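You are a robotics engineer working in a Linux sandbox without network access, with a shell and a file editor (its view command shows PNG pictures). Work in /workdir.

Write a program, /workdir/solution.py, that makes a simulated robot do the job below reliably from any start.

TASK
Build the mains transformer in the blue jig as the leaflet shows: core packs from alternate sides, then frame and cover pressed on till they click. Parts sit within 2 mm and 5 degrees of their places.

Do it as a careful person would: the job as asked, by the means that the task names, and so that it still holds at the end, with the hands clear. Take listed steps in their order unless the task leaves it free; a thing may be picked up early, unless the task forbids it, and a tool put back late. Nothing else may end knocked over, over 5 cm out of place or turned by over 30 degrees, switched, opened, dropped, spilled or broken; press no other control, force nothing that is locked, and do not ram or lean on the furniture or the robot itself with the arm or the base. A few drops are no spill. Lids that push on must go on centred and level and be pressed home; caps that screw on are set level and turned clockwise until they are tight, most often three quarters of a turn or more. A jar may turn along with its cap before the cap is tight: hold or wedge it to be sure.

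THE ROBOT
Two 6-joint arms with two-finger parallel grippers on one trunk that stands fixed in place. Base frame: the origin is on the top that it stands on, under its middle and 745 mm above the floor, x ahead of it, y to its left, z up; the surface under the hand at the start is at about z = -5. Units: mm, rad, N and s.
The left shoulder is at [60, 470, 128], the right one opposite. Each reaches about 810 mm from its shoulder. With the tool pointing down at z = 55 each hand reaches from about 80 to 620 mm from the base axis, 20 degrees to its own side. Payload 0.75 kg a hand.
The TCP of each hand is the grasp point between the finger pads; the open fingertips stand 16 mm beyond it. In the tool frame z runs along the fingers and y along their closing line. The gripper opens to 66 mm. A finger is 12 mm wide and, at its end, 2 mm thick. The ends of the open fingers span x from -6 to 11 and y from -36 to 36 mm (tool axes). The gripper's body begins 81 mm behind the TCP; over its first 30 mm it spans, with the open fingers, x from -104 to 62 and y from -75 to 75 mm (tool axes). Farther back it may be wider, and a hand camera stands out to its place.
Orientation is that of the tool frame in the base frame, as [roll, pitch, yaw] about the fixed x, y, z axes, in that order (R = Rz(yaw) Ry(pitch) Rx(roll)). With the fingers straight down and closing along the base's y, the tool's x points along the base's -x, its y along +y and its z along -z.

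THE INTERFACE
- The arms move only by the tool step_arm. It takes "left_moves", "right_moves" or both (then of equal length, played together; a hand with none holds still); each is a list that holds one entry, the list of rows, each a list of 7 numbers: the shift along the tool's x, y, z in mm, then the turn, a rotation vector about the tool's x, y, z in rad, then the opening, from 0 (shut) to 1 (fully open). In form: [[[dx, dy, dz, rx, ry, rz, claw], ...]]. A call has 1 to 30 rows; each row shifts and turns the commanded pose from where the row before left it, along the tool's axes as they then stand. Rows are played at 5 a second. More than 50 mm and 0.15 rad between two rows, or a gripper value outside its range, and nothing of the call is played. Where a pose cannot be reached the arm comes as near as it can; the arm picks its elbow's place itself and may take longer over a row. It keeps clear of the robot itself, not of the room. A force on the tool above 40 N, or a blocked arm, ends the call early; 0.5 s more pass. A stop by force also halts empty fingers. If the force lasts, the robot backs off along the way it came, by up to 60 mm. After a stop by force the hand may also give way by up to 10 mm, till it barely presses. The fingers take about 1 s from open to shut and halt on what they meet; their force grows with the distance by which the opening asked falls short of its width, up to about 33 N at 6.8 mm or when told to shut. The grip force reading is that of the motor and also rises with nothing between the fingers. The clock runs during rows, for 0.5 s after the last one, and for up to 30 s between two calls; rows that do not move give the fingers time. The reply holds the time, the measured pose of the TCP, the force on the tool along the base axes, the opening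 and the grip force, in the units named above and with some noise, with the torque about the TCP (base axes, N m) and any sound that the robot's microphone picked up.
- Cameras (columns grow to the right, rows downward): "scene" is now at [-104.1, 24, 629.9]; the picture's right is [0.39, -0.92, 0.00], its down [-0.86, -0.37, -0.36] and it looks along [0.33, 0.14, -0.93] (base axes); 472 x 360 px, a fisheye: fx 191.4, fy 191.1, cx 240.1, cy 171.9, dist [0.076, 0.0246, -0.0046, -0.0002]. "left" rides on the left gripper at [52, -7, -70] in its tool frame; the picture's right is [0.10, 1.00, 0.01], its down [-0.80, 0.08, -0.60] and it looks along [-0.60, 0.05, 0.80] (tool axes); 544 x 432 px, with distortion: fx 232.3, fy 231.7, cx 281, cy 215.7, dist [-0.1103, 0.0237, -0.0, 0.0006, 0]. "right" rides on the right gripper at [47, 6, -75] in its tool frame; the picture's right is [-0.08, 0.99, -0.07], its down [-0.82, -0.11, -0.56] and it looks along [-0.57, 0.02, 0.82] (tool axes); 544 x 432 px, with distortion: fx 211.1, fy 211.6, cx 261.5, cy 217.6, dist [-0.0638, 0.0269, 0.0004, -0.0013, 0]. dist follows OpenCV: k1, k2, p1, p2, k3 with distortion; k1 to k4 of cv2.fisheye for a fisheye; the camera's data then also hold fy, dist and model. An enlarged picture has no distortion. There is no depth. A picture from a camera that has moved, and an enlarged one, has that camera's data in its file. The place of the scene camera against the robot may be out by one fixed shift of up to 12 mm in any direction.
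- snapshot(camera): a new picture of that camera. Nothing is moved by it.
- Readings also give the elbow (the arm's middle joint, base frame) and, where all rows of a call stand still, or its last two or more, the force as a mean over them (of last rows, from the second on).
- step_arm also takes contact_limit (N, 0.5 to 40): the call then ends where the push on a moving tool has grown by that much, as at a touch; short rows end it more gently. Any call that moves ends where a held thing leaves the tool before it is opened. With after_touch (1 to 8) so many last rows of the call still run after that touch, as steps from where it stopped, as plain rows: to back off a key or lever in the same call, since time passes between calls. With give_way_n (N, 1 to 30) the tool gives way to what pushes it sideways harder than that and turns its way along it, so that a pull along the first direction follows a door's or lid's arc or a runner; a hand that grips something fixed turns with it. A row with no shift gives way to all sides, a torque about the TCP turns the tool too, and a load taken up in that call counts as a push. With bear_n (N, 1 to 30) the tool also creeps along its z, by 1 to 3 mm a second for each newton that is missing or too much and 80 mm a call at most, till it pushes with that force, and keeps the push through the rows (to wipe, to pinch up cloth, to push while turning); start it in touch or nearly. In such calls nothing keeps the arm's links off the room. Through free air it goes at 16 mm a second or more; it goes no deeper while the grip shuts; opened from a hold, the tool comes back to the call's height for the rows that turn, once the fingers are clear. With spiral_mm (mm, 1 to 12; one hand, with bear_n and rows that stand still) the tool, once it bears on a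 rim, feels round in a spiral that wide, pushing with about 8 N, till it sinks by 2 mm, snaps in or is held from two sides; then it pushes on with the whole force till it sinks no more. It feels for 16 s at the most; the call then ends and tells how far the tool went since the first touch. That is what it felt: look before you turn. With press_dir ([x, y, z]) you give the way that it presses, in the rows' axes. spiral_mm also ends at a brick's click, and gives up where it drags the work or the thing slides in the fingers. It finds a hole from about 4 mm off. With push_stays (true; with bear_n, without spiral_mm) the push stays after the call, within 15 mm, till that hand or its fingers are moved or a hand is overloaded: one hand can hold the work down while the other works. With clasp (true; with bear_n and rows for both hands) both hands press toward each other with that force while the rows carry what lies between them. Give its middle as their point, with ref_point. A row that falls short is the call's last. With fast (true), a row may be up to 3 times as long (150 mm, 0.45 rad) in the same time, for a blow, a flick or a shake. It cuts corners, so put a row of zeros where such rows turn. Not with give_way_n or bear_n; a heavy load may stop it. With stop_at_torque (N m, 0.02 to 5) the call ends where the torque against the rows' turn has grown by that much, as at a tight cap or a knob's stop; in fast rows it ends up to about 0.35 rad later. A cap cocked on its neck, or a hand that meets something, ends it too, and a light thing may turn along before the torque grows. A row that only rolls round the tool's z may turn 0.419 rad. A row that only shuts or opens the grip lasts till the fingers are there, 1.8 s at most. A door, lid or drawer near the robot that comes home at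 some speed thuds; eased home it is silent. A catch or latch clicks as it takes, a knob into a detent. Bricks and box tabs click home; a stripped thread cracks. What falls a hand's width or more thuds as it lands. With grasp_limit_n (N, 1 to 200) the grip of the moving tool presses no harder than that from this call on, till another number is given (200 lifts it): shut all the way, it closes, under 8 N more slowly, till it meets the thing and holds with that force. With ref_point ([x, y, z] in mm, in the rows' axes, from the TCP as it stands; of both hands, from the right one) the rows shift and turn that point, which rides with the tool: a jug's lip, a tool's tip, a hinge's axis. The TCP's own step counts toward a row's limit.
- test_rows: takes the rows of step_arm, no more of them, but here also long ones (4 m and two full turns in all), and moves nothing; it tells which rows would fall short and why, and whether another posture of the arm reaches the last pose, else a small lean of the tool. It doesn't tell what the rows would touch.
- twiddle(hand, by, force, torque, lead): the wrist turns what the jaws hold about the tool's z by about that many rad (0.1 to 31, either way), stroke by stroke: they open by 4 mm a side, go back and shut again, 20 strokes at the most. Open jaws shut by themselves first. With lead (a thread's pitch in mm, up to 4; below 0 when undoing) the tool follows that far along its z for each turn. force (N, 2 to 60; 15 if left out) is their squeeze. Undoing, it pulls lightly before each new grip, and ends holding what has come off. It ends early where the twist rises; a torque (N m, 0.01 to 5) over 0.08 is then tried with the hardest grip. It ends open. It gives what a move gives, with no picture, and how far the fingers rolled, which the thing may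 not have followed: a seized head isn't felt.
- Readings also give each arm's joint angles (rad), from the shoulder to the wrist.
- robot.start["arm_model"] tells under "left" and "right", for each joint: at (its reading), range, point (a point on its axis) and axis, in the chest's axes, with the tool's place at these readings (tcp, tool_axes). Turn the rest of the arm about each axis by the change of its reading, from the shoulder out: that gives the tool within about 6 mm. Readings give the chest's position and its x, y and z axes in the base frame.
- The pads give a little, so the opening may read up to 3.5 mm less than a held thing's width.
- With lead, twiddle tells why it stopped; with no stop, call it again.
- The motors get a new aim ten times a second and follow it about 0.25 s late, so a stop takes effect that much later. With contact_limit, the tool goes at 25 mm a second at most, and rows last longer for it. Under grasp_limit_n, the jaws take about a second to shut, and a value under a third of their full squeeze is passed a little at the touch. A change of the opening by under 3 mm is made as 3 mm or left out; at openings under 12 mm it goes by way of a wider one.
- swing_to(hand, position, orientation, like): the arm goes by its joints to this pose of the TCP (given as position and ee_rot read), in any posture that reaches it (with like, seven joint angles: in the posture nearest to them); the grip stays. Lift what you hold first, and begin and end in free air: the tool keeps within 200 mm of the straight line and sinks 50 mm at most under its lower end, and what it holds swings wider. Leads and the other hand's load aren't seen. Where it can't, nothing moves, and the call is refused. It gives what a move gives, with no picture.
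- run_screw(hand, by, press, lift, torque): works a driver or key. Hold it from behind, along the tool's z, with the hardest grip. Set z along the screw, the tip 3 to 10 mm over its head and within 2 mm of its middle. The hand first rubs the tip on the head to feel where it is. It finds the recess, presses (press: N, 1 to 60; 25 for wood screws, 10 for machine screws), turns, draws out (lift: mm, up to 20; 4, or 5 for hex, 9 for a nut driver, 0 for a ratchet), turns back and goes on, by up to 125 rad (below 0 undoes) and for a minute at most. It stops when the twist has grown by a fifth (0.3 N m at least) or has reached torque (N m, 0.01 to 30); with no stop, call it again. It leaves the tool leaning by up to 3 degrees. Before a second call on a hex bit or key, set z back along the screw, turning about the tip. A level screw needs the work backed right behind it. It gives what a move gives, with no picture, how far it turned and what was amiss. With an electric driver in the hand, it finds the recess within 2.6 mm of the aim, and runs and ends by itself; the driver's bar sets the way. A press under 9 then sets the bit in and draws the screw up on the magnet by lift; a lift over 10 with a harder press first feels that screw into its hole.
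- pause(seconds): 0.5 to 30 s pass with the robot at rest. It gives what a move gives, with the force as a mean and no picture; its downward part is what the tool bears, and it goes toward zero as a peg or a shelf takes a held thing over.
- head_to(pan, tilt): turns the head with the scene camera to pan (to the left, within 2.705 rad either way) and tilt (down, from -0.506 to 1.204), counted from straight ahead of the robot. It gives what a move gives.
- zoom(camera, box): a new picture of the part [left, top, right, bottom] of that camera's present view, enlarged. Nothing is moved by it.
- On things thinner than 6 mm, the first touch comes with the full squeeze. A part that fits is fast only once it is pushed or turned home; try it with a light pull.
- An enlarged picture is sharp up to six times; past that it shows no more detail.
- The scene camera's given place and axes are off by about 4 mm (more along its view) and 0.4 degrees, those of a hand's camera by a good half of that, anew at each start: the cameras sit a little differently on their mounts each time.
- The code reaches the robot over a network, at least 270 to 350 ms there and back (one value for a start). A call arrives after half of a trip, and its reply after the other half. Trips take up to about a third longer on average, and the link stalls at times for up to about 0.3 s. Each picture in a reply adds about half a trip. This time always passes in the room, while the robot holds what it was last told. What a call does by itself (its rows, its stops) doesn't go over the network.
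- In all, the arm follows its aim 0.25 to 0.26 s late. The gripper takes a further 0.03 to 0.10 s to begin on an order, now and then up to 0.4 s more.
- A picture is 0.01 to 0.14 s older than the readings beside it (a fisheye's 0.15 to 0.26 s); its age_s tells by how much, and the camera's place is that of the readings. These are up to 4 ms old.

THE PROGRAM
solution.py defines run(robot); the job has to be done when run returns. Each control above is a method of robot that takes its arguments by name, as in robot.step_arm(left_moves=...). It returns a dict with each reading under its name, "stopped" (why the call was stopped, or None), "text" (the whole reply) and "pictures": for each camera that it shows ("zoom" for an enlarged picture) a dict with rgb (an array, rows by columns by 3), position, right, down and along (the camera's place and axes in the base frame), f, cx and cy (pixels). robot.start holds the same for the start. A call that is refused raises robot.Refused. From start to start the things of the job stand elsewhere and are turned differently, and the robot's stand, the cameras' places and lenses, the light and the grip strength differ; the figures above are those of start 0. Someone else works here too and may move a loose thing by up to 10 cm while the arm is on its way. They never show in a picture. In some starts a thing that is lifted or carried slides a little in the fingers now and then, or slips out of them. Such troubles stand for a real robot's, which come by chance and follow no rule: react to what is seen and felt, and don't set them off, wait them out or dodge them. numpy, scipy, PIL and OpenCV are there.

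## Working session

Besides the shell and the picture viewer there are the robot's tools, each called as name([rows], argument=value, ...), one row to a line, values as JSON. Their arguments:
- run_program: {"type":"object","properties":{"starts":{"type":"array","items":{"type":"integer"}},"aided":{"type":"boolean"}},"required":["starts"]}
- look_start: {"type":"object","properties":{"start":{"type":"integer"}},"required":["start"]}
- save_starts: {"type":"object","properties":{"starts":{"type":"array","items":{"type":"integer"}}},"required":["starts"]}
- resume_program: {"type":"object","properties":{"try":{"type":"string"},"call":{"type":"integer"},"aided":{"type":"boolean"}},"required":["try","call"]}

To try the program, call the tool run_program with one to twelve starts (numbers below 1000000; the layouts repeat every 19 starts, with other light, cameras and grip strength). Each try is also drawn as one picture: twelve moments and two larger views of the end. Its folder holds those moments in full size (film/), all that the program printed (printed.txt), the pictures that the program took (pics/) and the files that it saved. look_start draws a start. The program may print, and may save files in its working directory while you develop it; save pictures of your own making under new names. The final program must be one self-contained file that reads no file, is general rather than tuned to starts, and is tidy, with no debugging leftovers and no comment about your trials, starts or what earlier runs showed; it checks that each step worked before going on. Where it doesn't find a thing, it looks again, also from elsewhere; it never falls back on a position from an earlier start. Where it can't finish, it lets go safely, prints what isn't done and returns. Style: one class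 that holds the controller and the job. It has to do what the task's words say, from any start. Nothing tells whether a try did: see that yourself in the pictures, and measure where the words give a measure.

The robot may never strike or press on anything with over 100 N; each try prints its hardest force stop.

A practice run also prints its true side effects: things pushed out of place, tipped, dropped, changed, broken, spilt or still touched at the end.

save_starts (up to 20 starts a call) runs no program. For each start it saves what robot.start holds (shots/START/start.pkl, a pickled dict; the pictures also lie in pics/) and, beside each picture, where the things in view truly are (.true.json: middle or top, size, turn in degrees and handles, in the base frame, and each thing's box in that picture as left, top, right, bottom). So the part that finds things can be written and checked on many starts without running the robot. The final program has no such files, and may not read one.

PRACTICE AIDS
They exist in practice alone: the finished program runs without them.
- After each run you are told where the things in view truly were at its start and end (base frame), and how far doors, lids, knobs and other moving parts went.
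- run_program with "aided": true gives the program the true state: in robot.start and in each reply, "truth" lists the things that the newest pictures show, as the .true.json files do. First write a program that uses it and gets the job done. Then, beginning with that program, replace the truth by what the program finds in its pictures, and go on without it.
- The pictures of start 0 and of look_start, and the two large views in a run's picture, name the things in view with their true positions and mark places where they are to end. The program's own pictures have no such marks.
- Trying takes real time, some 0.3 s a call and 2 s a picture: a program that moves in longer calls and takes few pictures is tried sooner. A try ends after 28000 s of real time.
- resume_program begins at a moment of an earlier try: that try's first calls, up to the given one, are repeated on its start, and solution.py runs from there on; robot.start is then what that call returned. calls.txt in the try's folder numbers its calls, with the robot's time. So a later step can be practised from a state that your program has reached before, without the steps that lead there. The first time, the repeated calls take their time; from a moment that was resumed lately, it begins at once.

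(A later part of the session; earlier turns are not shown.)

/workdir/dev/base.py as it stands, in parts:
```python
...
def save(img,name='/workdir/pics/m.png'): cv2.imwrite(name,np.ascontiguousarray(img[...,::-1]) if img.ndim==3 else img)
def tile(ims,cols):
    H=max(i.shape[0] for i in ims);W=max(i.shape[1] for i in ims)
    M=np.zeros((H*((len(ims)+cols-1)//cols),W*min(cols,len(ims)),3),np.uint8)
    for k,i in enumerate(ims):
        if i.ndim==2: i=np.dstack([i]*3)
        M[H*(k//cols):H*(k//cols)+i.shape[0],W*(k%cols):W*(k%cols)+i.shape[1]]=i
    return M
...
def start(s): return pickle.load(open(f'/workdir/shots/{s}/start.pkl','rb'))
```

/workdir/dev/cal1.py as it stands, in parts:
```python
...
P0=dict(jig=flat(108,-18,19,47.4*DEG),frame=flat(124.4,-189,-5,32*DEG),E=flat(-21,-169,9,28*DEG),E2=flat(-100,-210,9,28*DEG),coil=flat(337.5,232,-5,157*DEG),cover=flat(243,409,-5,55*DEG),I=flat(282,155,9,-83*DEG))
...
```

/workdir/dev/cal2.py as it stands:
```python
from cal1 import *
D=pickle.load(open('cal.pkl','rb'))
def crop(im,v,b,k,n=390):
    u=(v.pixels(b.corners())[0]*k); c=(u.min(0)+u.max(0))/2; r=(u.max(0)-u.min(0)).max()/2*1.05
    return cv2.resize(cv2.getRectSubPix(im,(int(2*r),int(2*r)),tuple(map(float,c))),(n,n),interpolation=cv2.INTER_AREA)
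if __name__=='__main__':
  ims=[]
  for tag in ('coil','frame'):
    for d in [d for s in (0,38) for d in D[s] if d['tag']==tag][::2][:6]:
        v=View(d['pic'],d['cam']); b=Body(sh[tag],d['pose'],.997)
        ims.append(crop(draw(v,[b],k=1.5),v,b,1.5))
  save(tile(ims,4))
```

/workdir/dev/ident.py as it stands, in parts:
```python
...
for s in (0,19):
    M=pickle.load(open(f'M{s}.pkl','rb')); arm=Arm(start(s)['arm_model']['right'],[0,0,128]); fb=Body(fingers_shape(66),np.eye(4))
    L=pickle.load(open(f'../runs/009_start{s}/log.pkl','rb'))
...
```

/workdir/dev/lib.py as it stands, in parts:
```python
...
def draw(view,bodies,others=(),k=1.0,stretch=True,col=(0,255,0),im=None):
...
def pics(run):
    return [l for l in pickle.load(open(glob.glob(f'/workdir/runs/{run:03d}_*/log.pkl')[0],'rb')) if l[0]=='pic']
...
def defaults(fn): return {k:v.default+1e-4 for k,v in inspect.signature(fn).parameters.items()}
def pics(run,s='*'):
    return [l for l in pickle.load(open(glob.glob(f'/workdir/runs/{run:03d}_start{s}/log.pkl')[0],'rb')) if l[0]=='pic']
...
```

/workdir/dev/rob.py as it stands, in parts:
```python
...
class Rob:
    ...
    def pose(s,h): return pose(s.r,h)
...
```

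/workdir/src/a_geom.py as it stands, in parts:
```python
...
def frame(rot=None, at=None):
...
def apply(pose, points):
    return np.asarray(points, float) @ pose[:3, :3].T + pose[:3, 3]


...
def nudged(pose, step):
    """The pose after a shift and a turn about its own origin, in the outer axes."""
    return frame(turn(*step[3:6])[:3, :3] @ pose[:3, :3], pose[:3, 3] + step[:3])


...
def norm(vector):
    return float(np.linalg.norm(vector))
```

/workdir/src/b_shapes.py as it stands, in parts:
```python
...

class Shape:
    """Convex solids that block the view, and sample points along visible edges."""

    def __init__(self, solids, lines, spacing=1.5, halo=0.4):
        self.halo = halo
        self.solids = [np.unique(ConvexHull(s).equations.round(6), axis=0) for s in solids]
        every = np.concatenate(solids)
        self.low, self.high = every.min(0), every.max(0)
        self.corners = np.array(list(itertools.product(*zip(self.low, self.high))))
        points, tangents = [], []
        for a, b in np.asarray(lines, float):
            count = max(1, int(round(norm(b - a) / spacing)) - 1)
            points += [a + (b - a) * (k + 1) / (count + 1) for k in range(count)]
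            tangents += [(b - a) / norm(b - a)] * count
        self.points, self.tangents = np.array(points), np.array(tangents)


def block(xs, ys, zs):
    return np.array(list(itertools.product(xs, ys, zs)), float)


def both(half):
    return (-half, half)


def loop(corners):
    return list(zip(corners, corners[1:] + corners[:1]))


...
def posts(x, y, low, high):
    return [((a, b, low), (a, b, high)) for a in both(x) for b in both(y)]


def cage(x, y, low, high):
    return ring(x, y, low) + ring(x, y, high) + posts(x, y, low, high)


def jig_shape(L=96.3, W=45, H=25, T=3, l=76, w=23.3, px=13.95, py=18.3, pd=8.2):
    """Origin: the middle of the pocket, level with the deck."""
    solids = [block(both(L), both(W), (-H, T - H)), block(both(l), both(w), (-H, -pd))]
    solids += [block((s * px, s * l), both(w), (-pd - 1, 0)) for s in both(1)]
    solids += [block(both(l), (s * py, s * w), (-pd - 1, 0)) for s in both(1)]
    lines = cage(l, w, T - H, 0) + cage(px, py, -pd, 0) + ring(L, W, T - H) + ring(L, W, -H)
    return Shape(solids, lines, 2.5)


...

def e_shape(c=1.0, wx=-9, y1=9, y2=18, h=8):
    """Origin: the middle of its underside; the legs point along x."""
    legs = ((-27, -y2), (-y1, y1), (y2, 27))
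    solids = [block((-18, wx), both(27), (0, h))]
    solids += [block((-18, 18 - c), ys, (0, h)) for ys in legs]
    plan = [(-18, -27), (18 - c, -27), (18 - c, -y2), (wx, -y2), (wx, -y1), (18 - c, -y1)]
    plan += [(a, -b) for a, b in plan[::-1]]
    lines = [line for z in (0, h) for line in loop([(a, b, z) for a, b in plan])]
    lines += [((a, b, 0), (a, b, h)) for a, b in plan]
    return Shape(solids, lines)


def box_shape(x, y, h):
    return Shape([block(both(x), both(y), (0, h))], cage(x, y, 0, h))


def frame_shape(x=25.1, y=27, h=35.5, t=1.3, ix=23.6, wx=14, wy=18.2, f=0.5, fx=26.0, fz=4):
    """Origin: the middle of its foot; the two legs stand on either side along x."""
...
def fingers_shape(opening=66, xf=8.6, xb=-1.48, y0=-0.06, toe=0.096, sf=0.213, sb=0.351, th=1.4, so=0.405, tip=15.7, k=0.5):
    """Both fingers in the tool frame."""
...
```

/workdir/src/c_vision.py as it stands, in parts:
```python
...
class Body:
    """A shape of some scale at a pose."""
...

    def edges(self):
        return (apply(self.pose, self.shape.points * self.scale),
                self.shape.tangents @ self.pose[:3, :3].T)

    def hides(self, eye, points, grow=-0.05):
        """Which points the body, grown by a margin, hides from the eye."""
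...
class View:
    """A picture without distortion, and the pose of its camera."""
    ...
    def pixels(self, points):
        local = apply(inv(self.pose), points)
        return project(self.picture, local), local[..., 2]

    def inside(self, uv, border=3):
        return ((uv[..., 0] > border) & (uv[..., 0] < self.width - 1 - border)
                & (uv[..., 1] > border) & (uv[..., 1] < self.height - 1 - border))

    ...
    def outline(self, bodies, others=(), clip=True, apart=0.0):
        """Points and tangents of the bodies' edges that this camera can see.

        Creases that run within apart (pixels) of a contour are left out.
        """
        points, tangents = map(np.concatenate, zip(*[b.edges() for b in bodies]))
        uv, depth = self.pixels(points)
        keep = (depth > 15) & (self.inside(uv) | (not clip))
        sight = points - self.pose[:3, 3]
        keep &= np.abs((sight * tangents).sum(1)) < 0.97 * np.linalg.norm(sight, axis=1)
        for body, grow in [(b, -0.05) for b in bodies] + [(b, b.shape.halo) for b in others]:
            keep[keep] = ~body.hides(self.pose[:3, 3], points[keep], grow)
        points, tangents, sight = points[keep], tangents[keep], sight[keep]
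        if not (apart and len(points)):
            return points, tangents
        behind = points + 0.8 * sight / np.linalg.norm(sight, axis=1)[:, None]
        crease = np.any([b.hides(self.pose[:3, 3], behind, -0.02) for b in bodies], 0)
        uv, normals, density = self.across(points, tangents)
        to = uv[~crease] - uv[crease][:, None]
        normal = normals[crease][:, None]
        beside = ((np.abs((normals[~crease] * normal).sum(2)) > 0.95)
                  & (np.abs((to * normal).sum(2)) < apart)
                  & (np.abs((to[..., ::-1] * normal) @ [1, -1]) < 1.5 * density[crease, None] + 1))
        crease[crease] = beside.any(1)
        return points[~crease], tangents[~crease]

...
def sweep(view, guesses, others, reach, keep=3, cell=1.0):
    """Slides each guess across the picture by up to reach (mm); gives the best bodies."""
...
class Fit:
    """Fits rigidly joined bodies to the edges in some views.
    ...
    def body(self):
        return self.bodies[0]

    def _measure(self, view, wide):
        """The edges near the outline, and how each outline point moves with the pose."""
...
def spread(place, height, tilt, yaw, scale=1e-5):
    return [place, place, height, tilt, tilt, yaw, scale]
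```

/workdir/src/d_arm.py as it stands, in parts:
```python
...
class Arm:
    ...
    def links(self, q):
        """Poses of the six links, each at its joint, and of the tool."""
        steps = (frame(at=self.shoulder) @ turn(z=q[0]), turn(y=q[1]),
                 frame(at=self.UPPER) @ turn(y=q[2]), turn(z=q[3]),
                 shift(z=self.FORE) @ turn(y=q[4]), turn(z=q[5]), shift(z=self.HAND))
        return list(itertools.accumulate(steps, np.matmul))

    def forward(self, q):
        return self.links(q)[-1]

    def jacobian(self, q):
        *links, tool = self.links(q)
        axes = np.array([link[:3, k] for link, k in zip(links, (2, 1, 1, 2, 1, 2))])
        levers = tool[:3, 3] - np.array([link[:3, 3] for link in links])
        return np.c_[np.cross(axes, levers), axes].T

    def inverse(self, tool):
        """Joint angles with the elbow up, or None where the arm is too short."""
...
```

View /workdir/pics/m.png

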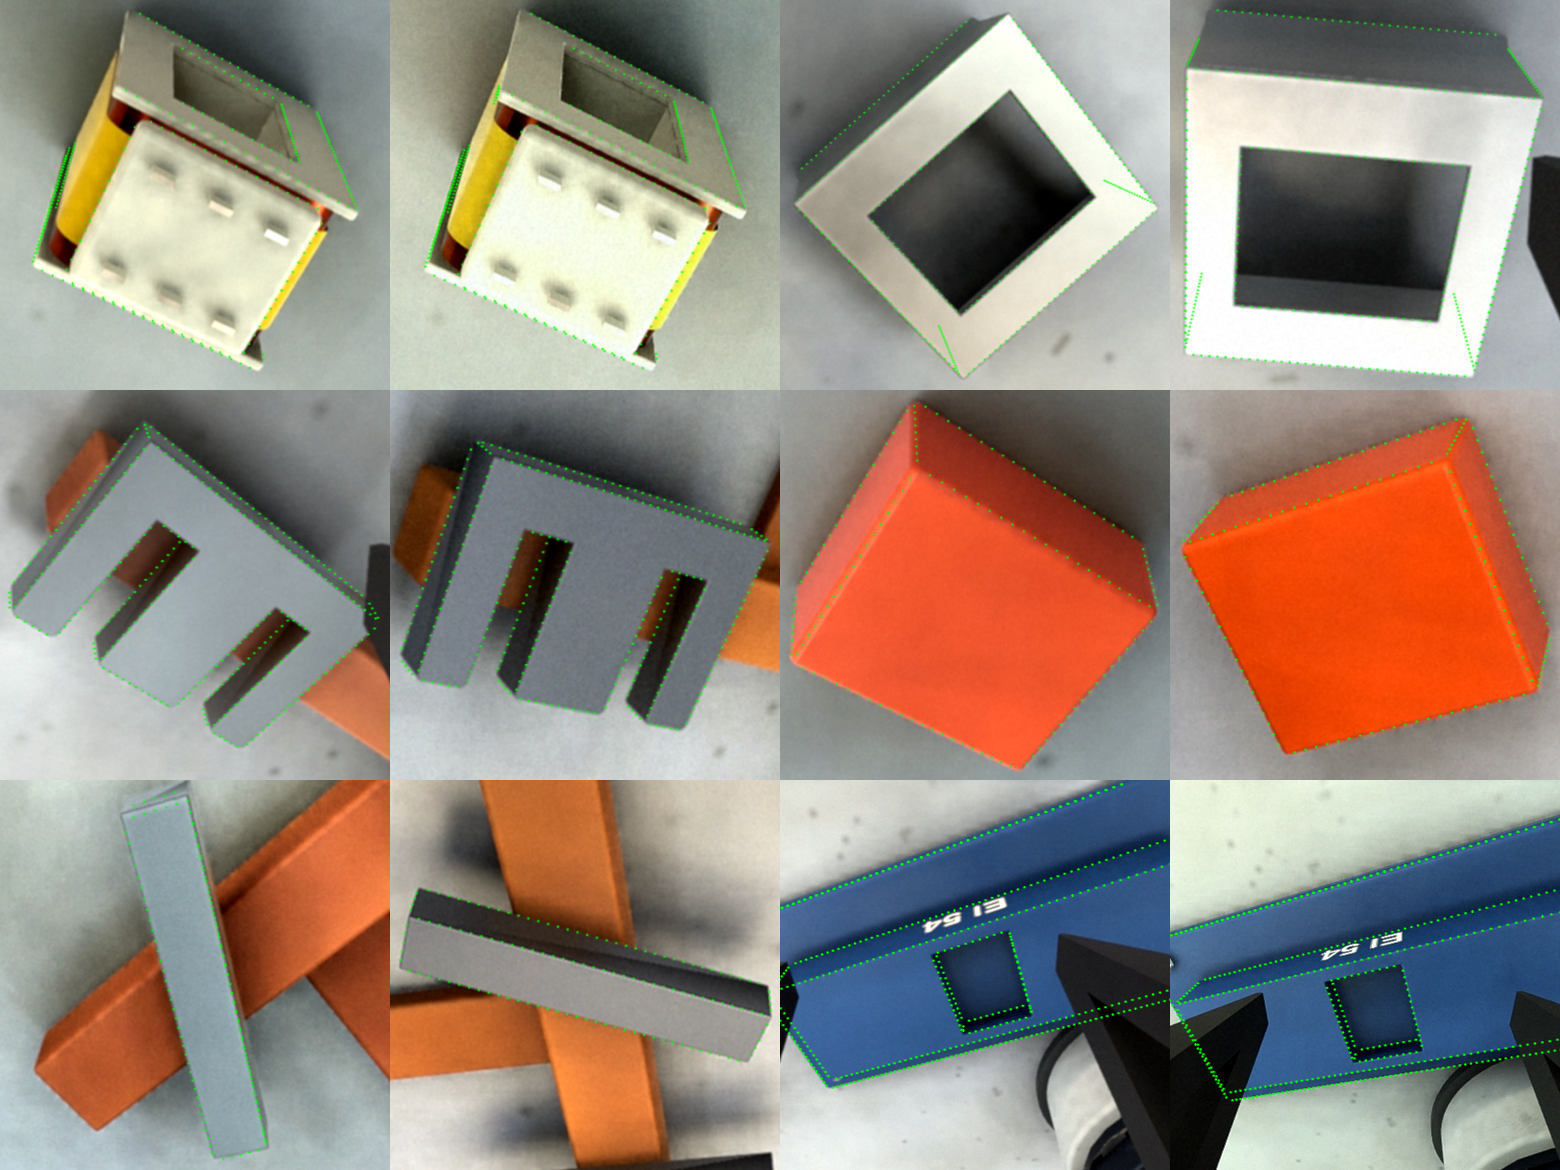

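```bash
cd /workdir/dev && cat > cal4.py <<'EOF'
from cal2 import *
def feats(arm,T,at,kind):
    q=arm.inverse(T); J=arm.jacobian(q); L=arm.links(q); R=T[:3,:3]
    cols=[];sd=[];nm=[]
    def add(c,s,n): cols.append(c); sd.append(s); nm.append(n)
    for j in range(6): add(J[:,j],.02,f'j{j}')
    for k in range(3): add(np.r_[R[:,k],0,0,0],3,f't{k}')
    for k in range(2): add(np.r_[0,0,0,R[:,k]],.03,f'r{k}')
    if 's' in kind:
        for j in (1,2,3,4): add(J[:,j]*J[2,j]/300,.01,f's{j}')
        add(J[:,1]*np.sin(q[1]+.2),.01,'s1b')
    if 'b' in kind:
        for k in range(2): e=np.eye(3)[k]; add(np.r_[np.cross(e,T[:3,3]-arm.shoulder),e],.01,f'b{k}')
    if 'w' in kind:
        for j in range(6): add(J[:,j]*np.sin(q[j]),.01,f'si{j}'); add(J[:,j]*np.cos(q[j]),.01,f'co{j}')
    if 'g' in kind:
        for j in range(6): add(J[:,j]*q[j],.01,f'g{j}')
    if 'l' in kind:
        for j in (3,4): add(J[:,j]*np.tanh(J[2,j]/10),.005,f'l{j}')
    A=np.array(cols).T; A[:3]+=np.cross(A[3:].T,at-T[:3,3]).T
    return A,np.array(sd),nm
if __name__=='__main__':
 for s in D:
  for h in HANDS:
    arm=Arm(start(0)['arm_model'][h],[0,0,128]); O=[d for d in D[s] if d['h']==h and d['sup']>.64 and d['tag'] not in('coil',)]
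    tags=sorted({d['tag'] for d in O})
    for kind in ('','s','sb','sl','sg','sw'):
        A=[];y=[];W=[]
        for d in O:
            a,sd,nm=feats(arm,d['T'],d['pose'][:3,3],kind); b=np.zeros((6,4*len(tags))); k=tags.index(d['tag'])*4
            b[[0,1,2,5],range(k,k+4)]=-1; A.append(np.c_[a,b]); y.append(gap(d['pose'],P0[d['tag']]))
            W.append(np.linalg.inv(np.linalg.inv(d['info'][:6,:6])*9+np.diag([.3]*3+[.003]*3)**2))
        sd2=np.r_[sd,np.concatenate([[5,5,3,.05] if t=='jig' else [.6,.6,1,.01] for t in tags])]
        w=np.ones(len(O))
        for it in range(6):
            H=np.diag(sd2**-2.)+sum(a.T@x@a*k for a,x,k in zip(A,W,w)); th=np.linalg.solve(H,sum(a.T@x@b*k for a,x,b,k in zip(A,W,y,w)))
            r=np.array([b-a@th for a,b in zip(A,y)]); c=np.array([e@x@e for e,x in zip(r,W)]); w=1/(1+c/20)
        print(s,h[0],f'{kind:3}',len(O),(np.median(np.abs(r),0)*1.48*[1,1,1,1e3,1e3,1e3]).round(1),round(np.median(c),1),' '.join(f'{n}={t*(1 if n[0]=="t" else 1e3):.0f}' for n,t in zip(nm,th)) if kind in('s',) else '', th[len(nm):].reshape(-1,4)[-1,:3] if kind=='s' else '')
EOF
python cal4.py
```

```text
0 l     21 [0.5 0.4 0.8 9.7 9.3 4. ] 9.6  
0 l s   21 [ 0.5  0.4  0.8 13.1  9.1  4.9] 10.3 j0=10 j1=11 j2=-15 j3=0 j4=29 j5=20 t0=2 t1=-0 t2=-2 r0=0 r1=-9 s1=4 s2=-8 s3=4 s4=1 s1b=-1 [ 1.2  -9.15  4.19]
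0 l sb  21 [ 0.6  0.4  0.9 12.8 10.   4.8] 8.1  
0 l sl  21 [ 0.6  0.4  0.8 13.   9.   5. ] 9.3  
0 l sg  21 [ 0.6  0.4  0.8 11.8  9.2  2.9] 8.8  
0 l sw  21 [ 0.5  0.3  0.6 11.7  9.4  2.9] 7.9  
0 r     34 [0.4 0.3 0.4 8.2 6.5 1.7] 6.2  
0 r s   34 [0.4 0.3 0.4 7.5 6.4 1.8] 6.8 j0=-16 j1=-17 j2=11 j3=28 j4=15 j5=14 t0=1 t1=-0 t2=-1 r0=3 r1=-7 s1=-4 s2=3 s3=-6 s4=-8 s1b=2 [ 1.17 -6.65  3.65]
0 r sb  34 [0.4 0.3 0.4 7.5 6.7 1.8] 7.6  
0 r sl  34 [0.4 0.3 0.4 7.4 6.7 1.8] 6.8  
0 r sg  34 [0.4 0.3 0.4 8.1 6.3 1.8] 5.5  
0 r sw  34 [0.4 0.3 0.5 8.2 6.2 1.7] 5.9  
19 l     19 [0.5 0.4 1.  7.9 5.2 2.6] 6.7  
19 l s   19 [0.6 0.5 1.  9.1 5.6 3. ] 7.0 j0=12 j1=15 j2=-17 j3=-0 j4=31 j5=22 t0=2 t1=-0 t2=-2 r0=-2 r1=-5 s1=6 s2=-7 s3=6 s4=-1 s1b=-1 [ 1.45 -9.14  4.72]
19 l sb  19 [0.7 0.3 1.  8.8 6.6 2.5] 6.9  
19 l sl  19 [0.6 0.3 1.1 9.8 5.  2.6] 6.8  
19 l sg  19 [0.7 0.4 1.  9.2 5.1 2.6] 6.7  
19 l sw  19 [0.3 0.2 0.7 9.5 4.5 1.8] 3.7  
19 r     24 [0.3 0.3 1.3 8.6 5.5 1.8] 11.3  
19 r s   24 [0.2 0.3 1.3 8.6 5.4 1.5] 11.7 j0=-7 j1=-3 j2=-1 j3=29 j4=14 j5=15 t0=1 t1=0 t2=-2 r0=-1 r1=-3 s1=-0 s2=-3 s3=3 s4=-4 s1b=1 [-3.52 -4.32  2.39]
19 r sb  24 [0.2 0.3 1.2 8.6 6.2 1.8] 12.0  
19 r sl  24 [0.2 0.3 1.3 8.6 5.2 1.6] 11.6  
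19 r sg  24 [0.2 0.2 1.3 8.7 5.3 1.3] 9.2  
19 r sw  24 [0.2 0.2 1.2 8.3 5.2 1.2] 8.6  
38 l     17 [ 0.6  0.5  1.1 23.5  8.3  7.2] 10.0  
38 l s   17 [ 0.6  0.5  1.1 23.4  8.7  7.1] 9.5 j0=8 j1=20 j2=-22 j3=4 j4=35 j5=23 t0=1 t1=0 t2=-3 r0=-0 r1=-4 s1=3 s2=-6 s3=7 s4=-7 s1b=-3 [ 0.49 -9.28  3.06]
38 l sb  17 [ 0.5  0.4  1.1 23.6  8.6  6.8] 8.6  
38 l sl  17 [ 0.7  0.5  1.1 23.2  8.4  6.9] 9.5  
38 l sg  17 [ 0.7  0.5  1.  24.6 10.4  4.8] 9.6  
38 l sw  17 [ 0.6  0.5  1.  25.3 12.7  5.9] 10.3  
38 r     32 [0.3 0.5 1.1 8.5 7.1 1.7] 9.2  
38 r s   32 [0.4 0.5 0.9 7.  7.3 1.8] 7.7 j0=-15 j1=-20 j2=13 j3=28 j4=15 j5=17 t0=2 t1=0 t2=-1 r0=1 r1=-6 s1=-4 s2=3 s3=-3 s4=-2 s1b=5 [ 0.51 -7.04  3.36]
38 r sb  32 [0.4 0.5 0.9 7.1 7.4 1.8] 7.4  
38 r sl  32 [0.3 0.5 1.  7.3 6.9 1.6] 7.3  
38 r sg  32 [0.4 0.4 0.8 7.7 6.9 1.2] 9.4  
38 r sw  32 [0.4 0.5 0.7 7.4 6.3 1.8] 6.8  
57 l     18 [0.7 0.7 0.9 4.7 9.2 2.7] 8.7  
57 l s   18 [0.5 0.7 0.9 4.3 9.5 2.9] 7.8 j0=11 j1=17 j2=-18 j3=1 j4=30 j5=23 t0=1 t1=-0 t2=-3 r0=-2 r1=-2 s1=6 s2=-8 s3=10 s4=-1 s1b=3 [ 1.52 -9.42  3.54]
57 l sb  18 [ 0.5  0.7  0.9  4.9 10.2  3.1] 8.1  
57 l sl  18 [0.5 0.6 0.9 4.9 8.8 2.9] 6.5  
57 l sg  18 [0.4 0.6 0.9 5.1 9.3 2.8] 7.0  
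57 l sw  18 [0.4 0.6 0.6 6.1 8.6 3.2] 5.9  
57 r     24 [0.3 0.3 0.9 9.9 7.9 1.9] 8.2  
57 r s   24 [ 0.3  0.3  1.  10.3  7.8  1.9] 7.5 j0=-6 j1=-3 j2=3 j3=29 j4=17 j5=18 t0=2 t1=0 t2=-2 r0=1 r1=-5 s1=3 s2=2 s3=-2 s4=-3 s1b=1 [-3.79 -4.37  5.9 ]
57 r sb  24 [ 0.3  0.4  0.9 10.   7.9  1.6] 7.2  
57 r sl  24 [ 0.3  0.3  1.  10.2  7.9  1.9] 7.4  
57 r sg  24 [ 0.2  0.2  1.  11.2  7.5  1.8] 7.6  
57 r sw  24 [ 0.3  0.2  1.  10.8  7.9  2. ] 6.9  
```

```bash
cd /workdir/dev && cat > t.py <<'EOF'
from cal2 import *
ims=[]
C=[]
for s in D:
  for d in D[s]:
    if d['tag']!='jig': continue
    v=View(d['pic'],d['cam'])
    for sx in(-1,1):
      for sy in(-1,1):
        p=apply(d['pose'],[sx*82,sy*30,-15]); u,z=v.pixels(p); e=apply(inv(d['pose']),v.pose[:3,3])
        if v.inside(u,70) and not Body(fingers_shape(66),d['T']).hides(v.pose[:3,3],p[None],8)[0]: C.append((-(e[0]*sx-82+e[1]*sy-30)/e[2],v,u,z,d))
C.sort(key=lambda c:c[0])
for _,v,u,z,d in C[:12:2]:
    r=int(v.f*32/z); im=cv2.resize(cv2.getRectSubPix(v.picture['rgb'],(2*r,2*r),tuple(map(float,u))),(480,480),interpolation=cv2.INTER_CUBIC)
    ims.append((255*(im/255.)**.6).astype(np.uint8))
save(tile(ims,3))
EOF
python t.py
```

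```text
(no output)
```

View /workdir/pics/m.png

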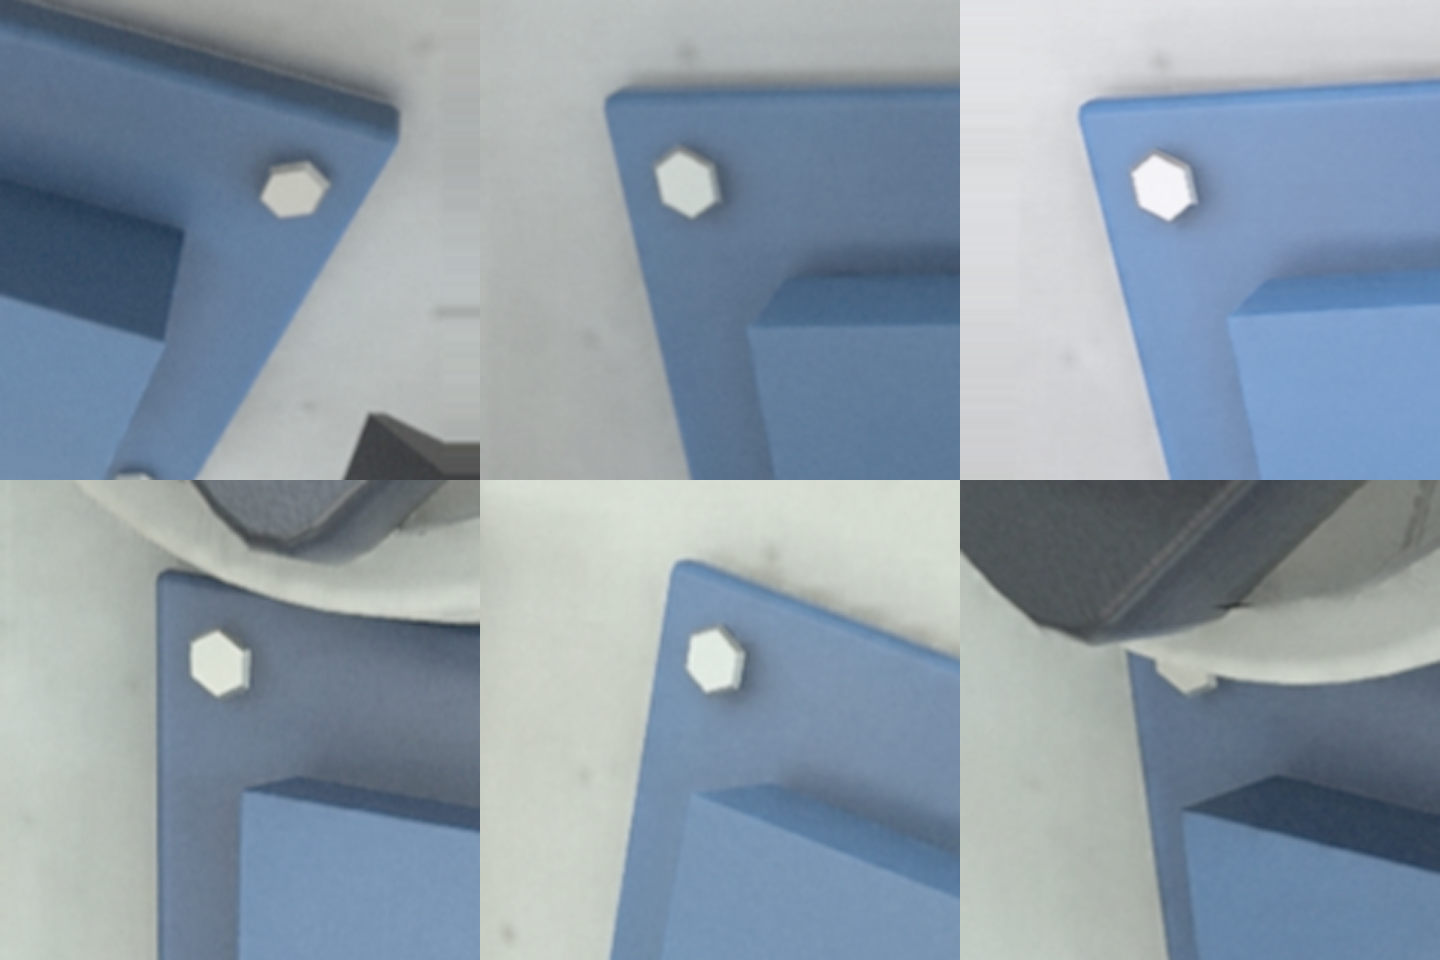

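```bash
cd /workdir && python - <<'EOF'
s=open('src/b_shapes.py').read()
a=s.index('class Shape'); e=s.index('def block')
s=s[:a]+'''class Shape:
    """Convex solids that block the view, and sample points along visible edges.

    A line is given by its two ends; a rounded edge by the ends of its axis and
    the vector from there to its crest.
    """

    def __init__(self, solids, lines, spacing=1.5, halo=0.4):
        self.halo = halo
        self.solids = [np.unique(ConvexHull(s).equations.round(6), axis=0) for s in solids]
        every = np.concatenate(solids)
        self.low, self.high = every.min(0), every.max(0)
        self.corners = block(*zip(self.low, self.high))
        samples = []
        for line in lines:
            a, b, bulge = np.array([*line, (0, 0, 0)][:3], float)
            count = max(1, int(round(norm(b - a) / spacing)) - 1)
            samples += [(a + (b - a) * (k + 1) / (count + 1), (b - a) / norm(b - a), bulge)
                        for k in range(count)]
        self.points, self.tangents, self.bulges = np.swapaxes(samples, 0, 1)


'''+s[e:]
a=s.index('def jig_shape'); e=s.index('def e_shape')
s=s[:a]+'''def pillow(x, y, low, high, radius):
    """The solid and the edges of a box with rounded edges."""
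    middle = np.array([0, 0, (low + high) / 2])
    lines = [(a, b, radius * np.sign((np.add(a, b) / 2 - middle).round(6)) / np.sqrt(2))
             for a, b in cage(x - radius, y - radius, low + radius, high - radius)]
    cut = 0.3 * radius
    return block(both(x - cut), both(y - cut), (low + cut, high - cut)), lines


def jig_shape(L=96.3, W=45, H=24, T=7, l=76, w=23.3, px=14, py=18.35, pd=8.5, r=1.5, bx=87, by=36, bz=15, br=4.3):
    """Origin: the middle of the pocket, level with the deck."""
    plate, lines = pillow(L, W, -H, T - H, r)
    solids = [plate, block(both(l), both(w), (-H, -pd))]
    solids += [block((s * px, s * l), both(w), (-pd - 1, 0)) for s in both(1)]
    solids += [block(both(l), (s * py, s * w), (-pd - 1, 0)) for s in both(1)]
    lines += cage(l, w, T - H, 0) + cage(px, py, -pd, 0)
    for bolt in block(both(bx), both(by), [-bz]):
        lines += loop([bolt + (br * np.sin(a), br * np.cos(a), 0) for a in np.arange(6) * 60 * DEG])
    return Shape(solids, lines, 2.0)


def coil_shape(x=13.0, y=17.35, h=50, t=1.5, ty=9.6, t0=8, t1=42, bx=11.8, by=13.4, bh=53,
               tx=8.2, wy=17.0, b0=48.5, r=1.0):
    """Origin: the middle of its foot; the tunnel runs along x."""
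    terminals, lines = pillow(bx, by, b0, bh, r)
    solids = [terminals]
    for xs, half, zs in (((-x, t - x), y, (0, h)), ((x - t, x), y, (0, h)),
                         (both(x), wy - 0.2, (3, h - 3))):
        solids += [block(xs, (s * ty, s * half), zs) for s in both(1)]
        solids += [block(xs, both(half), z) for z in ((zs[0], t0), (t1, zs[1]))]
    for s in both(1):
        lines += loop([(s * x, -y, 0), (s * x, y, 0), (s * x, y, h), (s * x, -y, h)])
        lines += loop([(s * x, -ty, t0), (s * x, ty, t0), (s * x, ty, t1), (s * x, -ty, t1)])
    lines += posts(x - t, y, 0, h) + posts(tx, wy, 7, 42)
    return Shape(solids, lines)


def cover_shape(x=14.7, y=16.7, h=15, r=0.8):
    solid, lines = pillow(x, y, 0, h, r)
    return Shape([solid], lines, 1.0)


'''+s[e:]
open('src/b_shapes.py','w').write(s)
s=open('src/c_vision.py').read()
s=s.replace('''        return (apply(self.pose, self.shape.points * self.scale),
                self.shape.tangents @ self.pose[:3, :3].T)
''','''        """Points and tangents of its edges as seen from the eye, and which of them exist."""
        points = apply(self.pose, self.shape.points * self.scale)
        tangents = self.shape.tangents @ self.pose[:3, :3].T
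        bulges = self.shape.bulges @ self.pose[:3, :3].T * self.scale
        aside = np.cross(points - eye, tangents)
        aside /= np.linalg.norm(aside, axis=1)[:, None] + 1e-9
        radius, lean = np.linalg.norm(bulges, axis=1), (aside * bulges).sum(1)
        return (points + aside * (np.sign(lean) * radius)[:, None], tangents,
                np.abs(lean) >= 0.707 * radius)
''').replace('def edges(self):','def edges(self, eye):')
s=s.replace('''        points, tangents = map(np.concatenate, zip(*[b.edges() for b in bodies]))
        uv, depth = self.pixels(points)
        keep = (depth > 15)''','''        points, tangents, keep = map(np.concatenate,
                                     zip(*[b.edges(self.pose[:3, 3]) for b in bodies]))
        uv, depth = self.pixels(points)
        keep &= (depth > 15)''')
open('src/c_vision.py','w').write(s)
EOF
cd dev && cat > ba.py <<'EOF'
from cal4 import *
from scipy.spatial import cKDTree
def i_shape(x=4.5,y=27,h=8): return box_shape(x,y,h)
def fr(**k): return frame_shape(**k)
FN=dict(jig=jig_shape,coil=coil_shape,frame=frame_shape,cover=cover_shape,E=e_shape,I=i_shape)
PAR={k:defaults(f) for k,f in FN.items()}; PAR['E']['c']=.1
FIX=dict(jig=[],coil=['y'],frame=['y','h','fz','t'],cover=[],E=[],I=['y'])
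O=[dict(d,s=s) for s in D for d in D[s] if d['sup']>.6]
arms={h:Arm(start(0)['arm_model'][h],[0,0,128]) for h in HANDS}
idx={};sd=[]
def var(k,s):
    if k not in idx: idx[k]=len(sd); sd.append(s)
    return idx[k]
KIND=sys.argv[1] if len(sys.argv)>1 else 's'
for d in O:
    d['v']=View(d['pic'],d['cam']); d['k']=d['tag'].rstrip('2'); d['oth']=[Body(fingers_shape(66),d['T'])]
    A,s_,nm=feats(arms[d['h']],d['T'],d['pose'][:3,3],KIND)
    d['ia']=[var((d['h'],n,d['s'] if n[0] in 'tr' else -1),{'t':2,'r':.004}.get(n[0],x)) for n,x in zip(nm,s_)]
    d['ia2']=[var((d['h'],n+'d',d['s']),.003) for n in nm[:6]]
    d['io']=[var((d['tag'],k),x) for k,x in enumerate([8,8,5,.05] if d['tag']=='jig' else [.5,.5,.3,.01])]
    d['free']=[k for k in PAR[d['k']] if k not in FIX[d['k']]]; d['ip']=[var((d['k'],k),.5 if k=='r' else 2.) for k in d['free']]
sd=np.array(sd); x=np.zeros(len(sd)); shp=np.array([isinstance(k[1],str) and len(k)==2 for k in idx])
W=np.diag(np.array([.4]*3+[.002]*3)**-2)
for it,sgm in enumerate((2,2,1.5,1.5,1,1,.7,.7,.5,.5,.3,.3,.2,.2,.15,.15,.1,.1,.1)):
    C={}
    for k,fn in FN.items():
        p=PAR[k]; s0=fn(**p); C[k]=s0,[]
        for n in p:
            if n in FIX[k]: continue
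            for e in (1e-5,-1e-5):
                s2=fn(**{**p,n:p[n]+e})
                if len(s2.points)==len(s0.points): break
            C[k][1].append((s2,e))
    H=np.diag(sd**-2.); g=-x*~shp/sd**2; back=[]
    for d in O:
        s0,var_=C[d['k']]; v=d['v']; eye=v.pose[:3,3]; sg_=sgm*(1 if d['k']=='jig' else .5)
        F=Fit.__new__(Fit); F.pose,F.scale,F._members,F.others=d['pose'],.997,[(s0,np.eye(4))],d['oth']
        rates,off,st,den,share=F._measure(v,max(sg_*1.5,.3)); allp=F.body.edges(eye)[0]; ii=cKDTree(allp).query(F._points)[1]
        sg=np.hypot(.7,sg_*den); lk=st*np.exp(-.5*(off/sg[:,None])**2); m=lk.sum(1); w=share*m/(m+.25)/sg**2*.2; r=(lk*off).sum(1)/(m+1e-9); d['sup']=lk.max(1).mean()
        Jp=np.stack([(((Body(s2,d['pose'],.997).edges(eye)[0]-allp)/e)[ii]*rates[:,:3]).sum(1) for s2,e in var_],1)
        A=feats(arms[d['h']],d['T'],d['pose'][:3,3],KIND)[0]; ids=d['ia']+d['ia2']+d['io']; B=np.c_[A,A[:,:6],-np.eye(6)[:,[0,1,2,5]]]
        y=gap(d['pose'],P0[d['tag']])-B@x[ids]; d['res']=y
        n1=len(ids); J1=np.c_[rates[:,:6],np.zeros((len(r),n1)),Jp]; J2=np.c_[np.eye(6),B,np.zeros((6,len(d['ip'])))]
        Wr=W/(1+(y@W@y)/30*(it>6))
        h=(J1.T*w)@J1+J2.T@Wr@J2; b=(J1.T*w)@r+J2.T@Wr@y; ids=ids+d['ip']
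        S=np.linalg.solve(h[:6,:6],np.c_[h[:6,6:],b[:6]]); H[np.ix_(ids,ids)]+=h[6:,6:]-h[6:,:6]@S[:,:-1]; g[ids]+=b[6:]-h[6:,:6]@S[:,-1]; back.append((S,ids))
    dx=np.linalg.solve(H,g); x+=dx
    for d,(S,ids) in zip(O,back): d['pose']=nudged(d['pose'],S[:,-1]-S[:,:-1]@dx[ids])
    for k,i in idx.items():
        if shp[i]: PAR[k[0]][k[1]]+=dx[i]
e=np.sqrt(np.diag(np.linalg.inv(H)))
for k in FN:
    R=np.array([d['res'] for d in O if d['k']==k])
    print(k,', '.join(f'{n}={v:.2f}({e[idx[k,n]]:.2f})' for n,v in PAR[k].items() if (k,n) in idx),'sup',np.mean([d['sup'] for d in O if d['k']==k]).round(2),'res',(np.median(np.abs(R),0)*1.48*[1,1,1,1e3,1e3,1e3]).round(2),'at',x[[idx[k,i] for i in range(4)]])
for h in HANDS:
    print(h,' '.join(f'{k[1]}={x[i]*1e3:.0f}({e[i]*1e3:.0f})' for k,i in idx.items() if k[0]==h and k[2]==-1))
    for s in D: print('  ',s,' '.join(f'{k[1]}={x[i]*(1 if k[1][0]=="t" else 1e3):.1f}' for k,i in idx.items() if k[0]==h and k[2]==s))
ims=[]
for k in ('jig','jig','coil','cover'):
    for d in [d for d in O if d['k']==k][len(ims)::7][:3]:
        b=Body(FN[k](**PAR[k]),d['pose'],.997); v=d['v']; ims.append(crop(draw(v,[b],k=1.5),v,b,1.5) if k!='jig' else draw(v,[b],d['oth'],k=1)[:390,70:460])
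save(tile(ims,4))
EOF
time python ba.py
```

```text
jig L=94.80(0.08), W=44.78(0.04), H=29.31(0.09), T=7.79(0.10), l=74.89(0.06), w=22.85(0.02), px=13.74(0.01), py=18.03(0.02), pd=8.30(0.04), r=2.13(0.08), bx=85.01(0.08), by=35.06(0.04), bz=19.56(0.07), br=4.20(0.02) sup 0.86 res [0.16 0.24 0.19 0.78 0.76 0.6 ] at [ 0.22 -7.93  5.97 -0.04]
coil x=12.33(0.02), h=52.48(0.14), t=1.48(0.03), ty=9.60(0.04), t0=11.31(0.16), t1=41.71(0.16), bx=12.10(0.09), by=13.34(0.06), bh=54.40(0.31), tx=8.10(0.05), wy=17.15(0.04), b0=48.98(0.34), r=2.34(0.42) sup 0.67 res [0.52 0.31 0.25 1.04 2.5  0.54] at [-2.06  1.31  0.12  0.01]
frame x=24.96(0.02), ix=23.50(0.09), wx=13.99(0.02), wy=18.30(0.02), f=-0.64(0.14), fx=25.97(0.03) sup 0.77 res [0.47 0.47 0.42 0.88 2.66 0.73] at [-1.69 -1.51 -0.79  0.01]
cover x=14.68(0.04), y=16.68(0.04), h=15.27(0.12), r=1.38(0.14) sup 0.97 res [0.19 0.17 0.13 0.08 0.1  0.16] at [-3.37  0.46  0.54  0.01]
E c=0.16(0.04), wx=-9.02(0.04), y1=8.97(0.02), y2=18.07(0.02), h=7.79(0.05) sup 0.76 res [0.15 0.15 0.2  0.35 0.38 0.36] at [-0.16 -0.05  0.12 -0.  ]
I x=4.42(0.01), h=8.02(0.08) sup 0.82 res [0.17 0.18 0.07 0.28 0.37 0.75] at [-1.16 -0.04 -0.02 -0.  ]
left j0=9(2) j1=6(3) j2=-12(3) j3=0(2) j4=31(2) j5=27(2) s1=3(3) s2=-6(3) s3=4(3) s4=3(3) s1b=-1(3)
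   0 t0=0.4 t1=0.1 t2=0.1 r0=1.3 r1=-7.6 j0d=-0.0 j1d=-1.5 j2d=1.6 j3d=-0.0 j4d=-1.0 j5d=-0.4
   19 t0=0.1 t1=0.1 t2=0.1 r0=-1.1 r1=-3.4 j0d=0.1 j1d=-0.4 j2d=0.4 j3d=-0.0 j4d=-0.4 j5d=0.9
   38 t0=0.2 t1=0.1 t2=-0.2 r0=-3.0 r1=-3.9 j0d=-0.3 j1d=1.1 j2d=-0.6 j3d=0.6 j4d=0.4 j5d=-0.7
   57 t0=0.2 t1=-0.0 t2=0.0 r0=-0.3 r1=-0.2 j0d=0.4 j1d=0.9 j2d=-1.7 j3d=-0.5 j4d=1.6 j5d=0.9
right j0=-15(2) j1=-21(3) j2=8(3) j3=29(2) j4=17(2) j5=9(2) s1=-2(3) s2=-3(3) s3=-11(2) s4=2(3) s1b=8(2)
   0 t0=0.1 t1=-0.1 t2=-0.1 r0=3.7 r1=-1.6 j0d=0.1 j1d=0.9 j2d=0.0 j3d=0.1 j4d=-0.4 j5d=0.9
   19 t0=0.2 t1=0.0 t2=0.5 r0=-2.3 r1=-2.4 j0d=0.2 j1d=-0.4 j2d=-0.6 j3d=-0.2 j4d=1.0 j5d=-0.4
   38 t0=0.3 t1=-0.2 t2=0.2 r0=0.9 r1=-1.3 j0d=-0.2 j1d=-0.6 j2d=0.5 j3d=0.1 j4d=-0.3 j5d=0.5
   57 t0=0.1 t1=-0.1 t2=0.3 r0=-1.9 r1=-1.3 j0d=-0.4 j1d=-0.4 j2d=0.2 j3d=0.6 j4d=0.0 j5d=-0.7
real	0m38.178s
user	1m7.789s
sys	0m0.479s
```

```bash
cd /workdir && sed -i 's/def jig_shape(.*/def jig_shape(L=95, W=45, H=30, T=8, l=75, w=22.9, px=13.8, py=18.1, pd=8.35, r=2, bx=85, by=35, bz=20, br=4.2):/; s/def coil_shape(.*/def coil_shape(x=13.05, y=17.35, h=48.9, t=1.3, ty=9.6, t0=7.75, t1=41.1, bx=11.7, by=13.3, bh=52,/; s/tx=8.2, wy=17.0, b0=48.5, r=1.0/tx=8.2, wy=17.0, b0=48, r=0.8/; s/def cover_shape(.*/def cover_shape(x=14.65, y=16.65, h=15, r=1.2):/' src/b_shapes.py && cd dev && cat > t.py <<'EOF'
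from cal4 import *
arm=Arm(start(0)['arm_model']['left'],[0,0,128]); dq=np.array([9,3,-6,0,31,27])*1e-3
ims=[]
sh=coil_shape()
for s in (0,38):
    O=[d for d in D[s] if d['tag']=='coil']
    V=[View(d['pic'],arm.forward(arm.inverse(d['T'])+dq)@inv(d['T'])@d['cam']) for d in O]
    if s==0:
        M=inv(O[0]['T'])@O[0]['cam']
        V=[View(l[3],arm.forward(arm.inverse(rpose(l[4],'left'))+dq)@M) for l in pics(7,0)[1:6:2]]+V[:3]
    for v in V[:6]:
        c=sweep(v,[Body(sh,frame(at=v.pose[:3,2]*z)@P0['coil'],.997) for z in (-4,-2,0,2,4)],(),8,3,.5)
        F=max([Fit([v],[b],spread(5,5,.004,.02),reach=1) for b in c],key=lambda f:f.support); print(F.support,gap(P0['coil'],F.pose)*[1,1,1,1e3,1e3,1e3])
        ims.append(crop(draw(v,[F.body],k=2),v,F.body,2,520))
save(tile(ims[:6],3))
EOF
python t.py
```

```text
0.6421832607614506 [-2.76  1.3   1.82  7.57  6.04 10.18]
0.7412113176231401 [-2.13  1.79  1.54 11.96 -0.19  6.44]
0.7589089625740003 [-2.37  1.01  1.17 -2.57 -0.59  4.16]
0.8109065490426621 [-1.06  1.37  1.55 10.08 -5.4   5.83]
0.7514429728995388 [-2.55  1.98  1.7   6.04  7.28  5.64]
0.7711332894934199 [-2.82  1.25  1.05 -2.58  9.49 12.38]
0.7078077500930252 [-3.08  1.72  0.36  3.5  -0.21  6.83]
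0.6992970765598365 [-2.97  1.19  1.14  7.79  7.87  2.72]
0.782081146737914 [-1.51  1.34  1.48 -5.93 -7.74  6.31]
0.7825769533594481 [-1.8   1.27  1.1  -4.66 -1.4   8.33]
0.8095297776176039 [-2.54  1.32  0.69  7.59  0.62  0.73]
0.7987174176925017 [-2.18  1.22  1.17 -8.69 -5.77  2.65]
```

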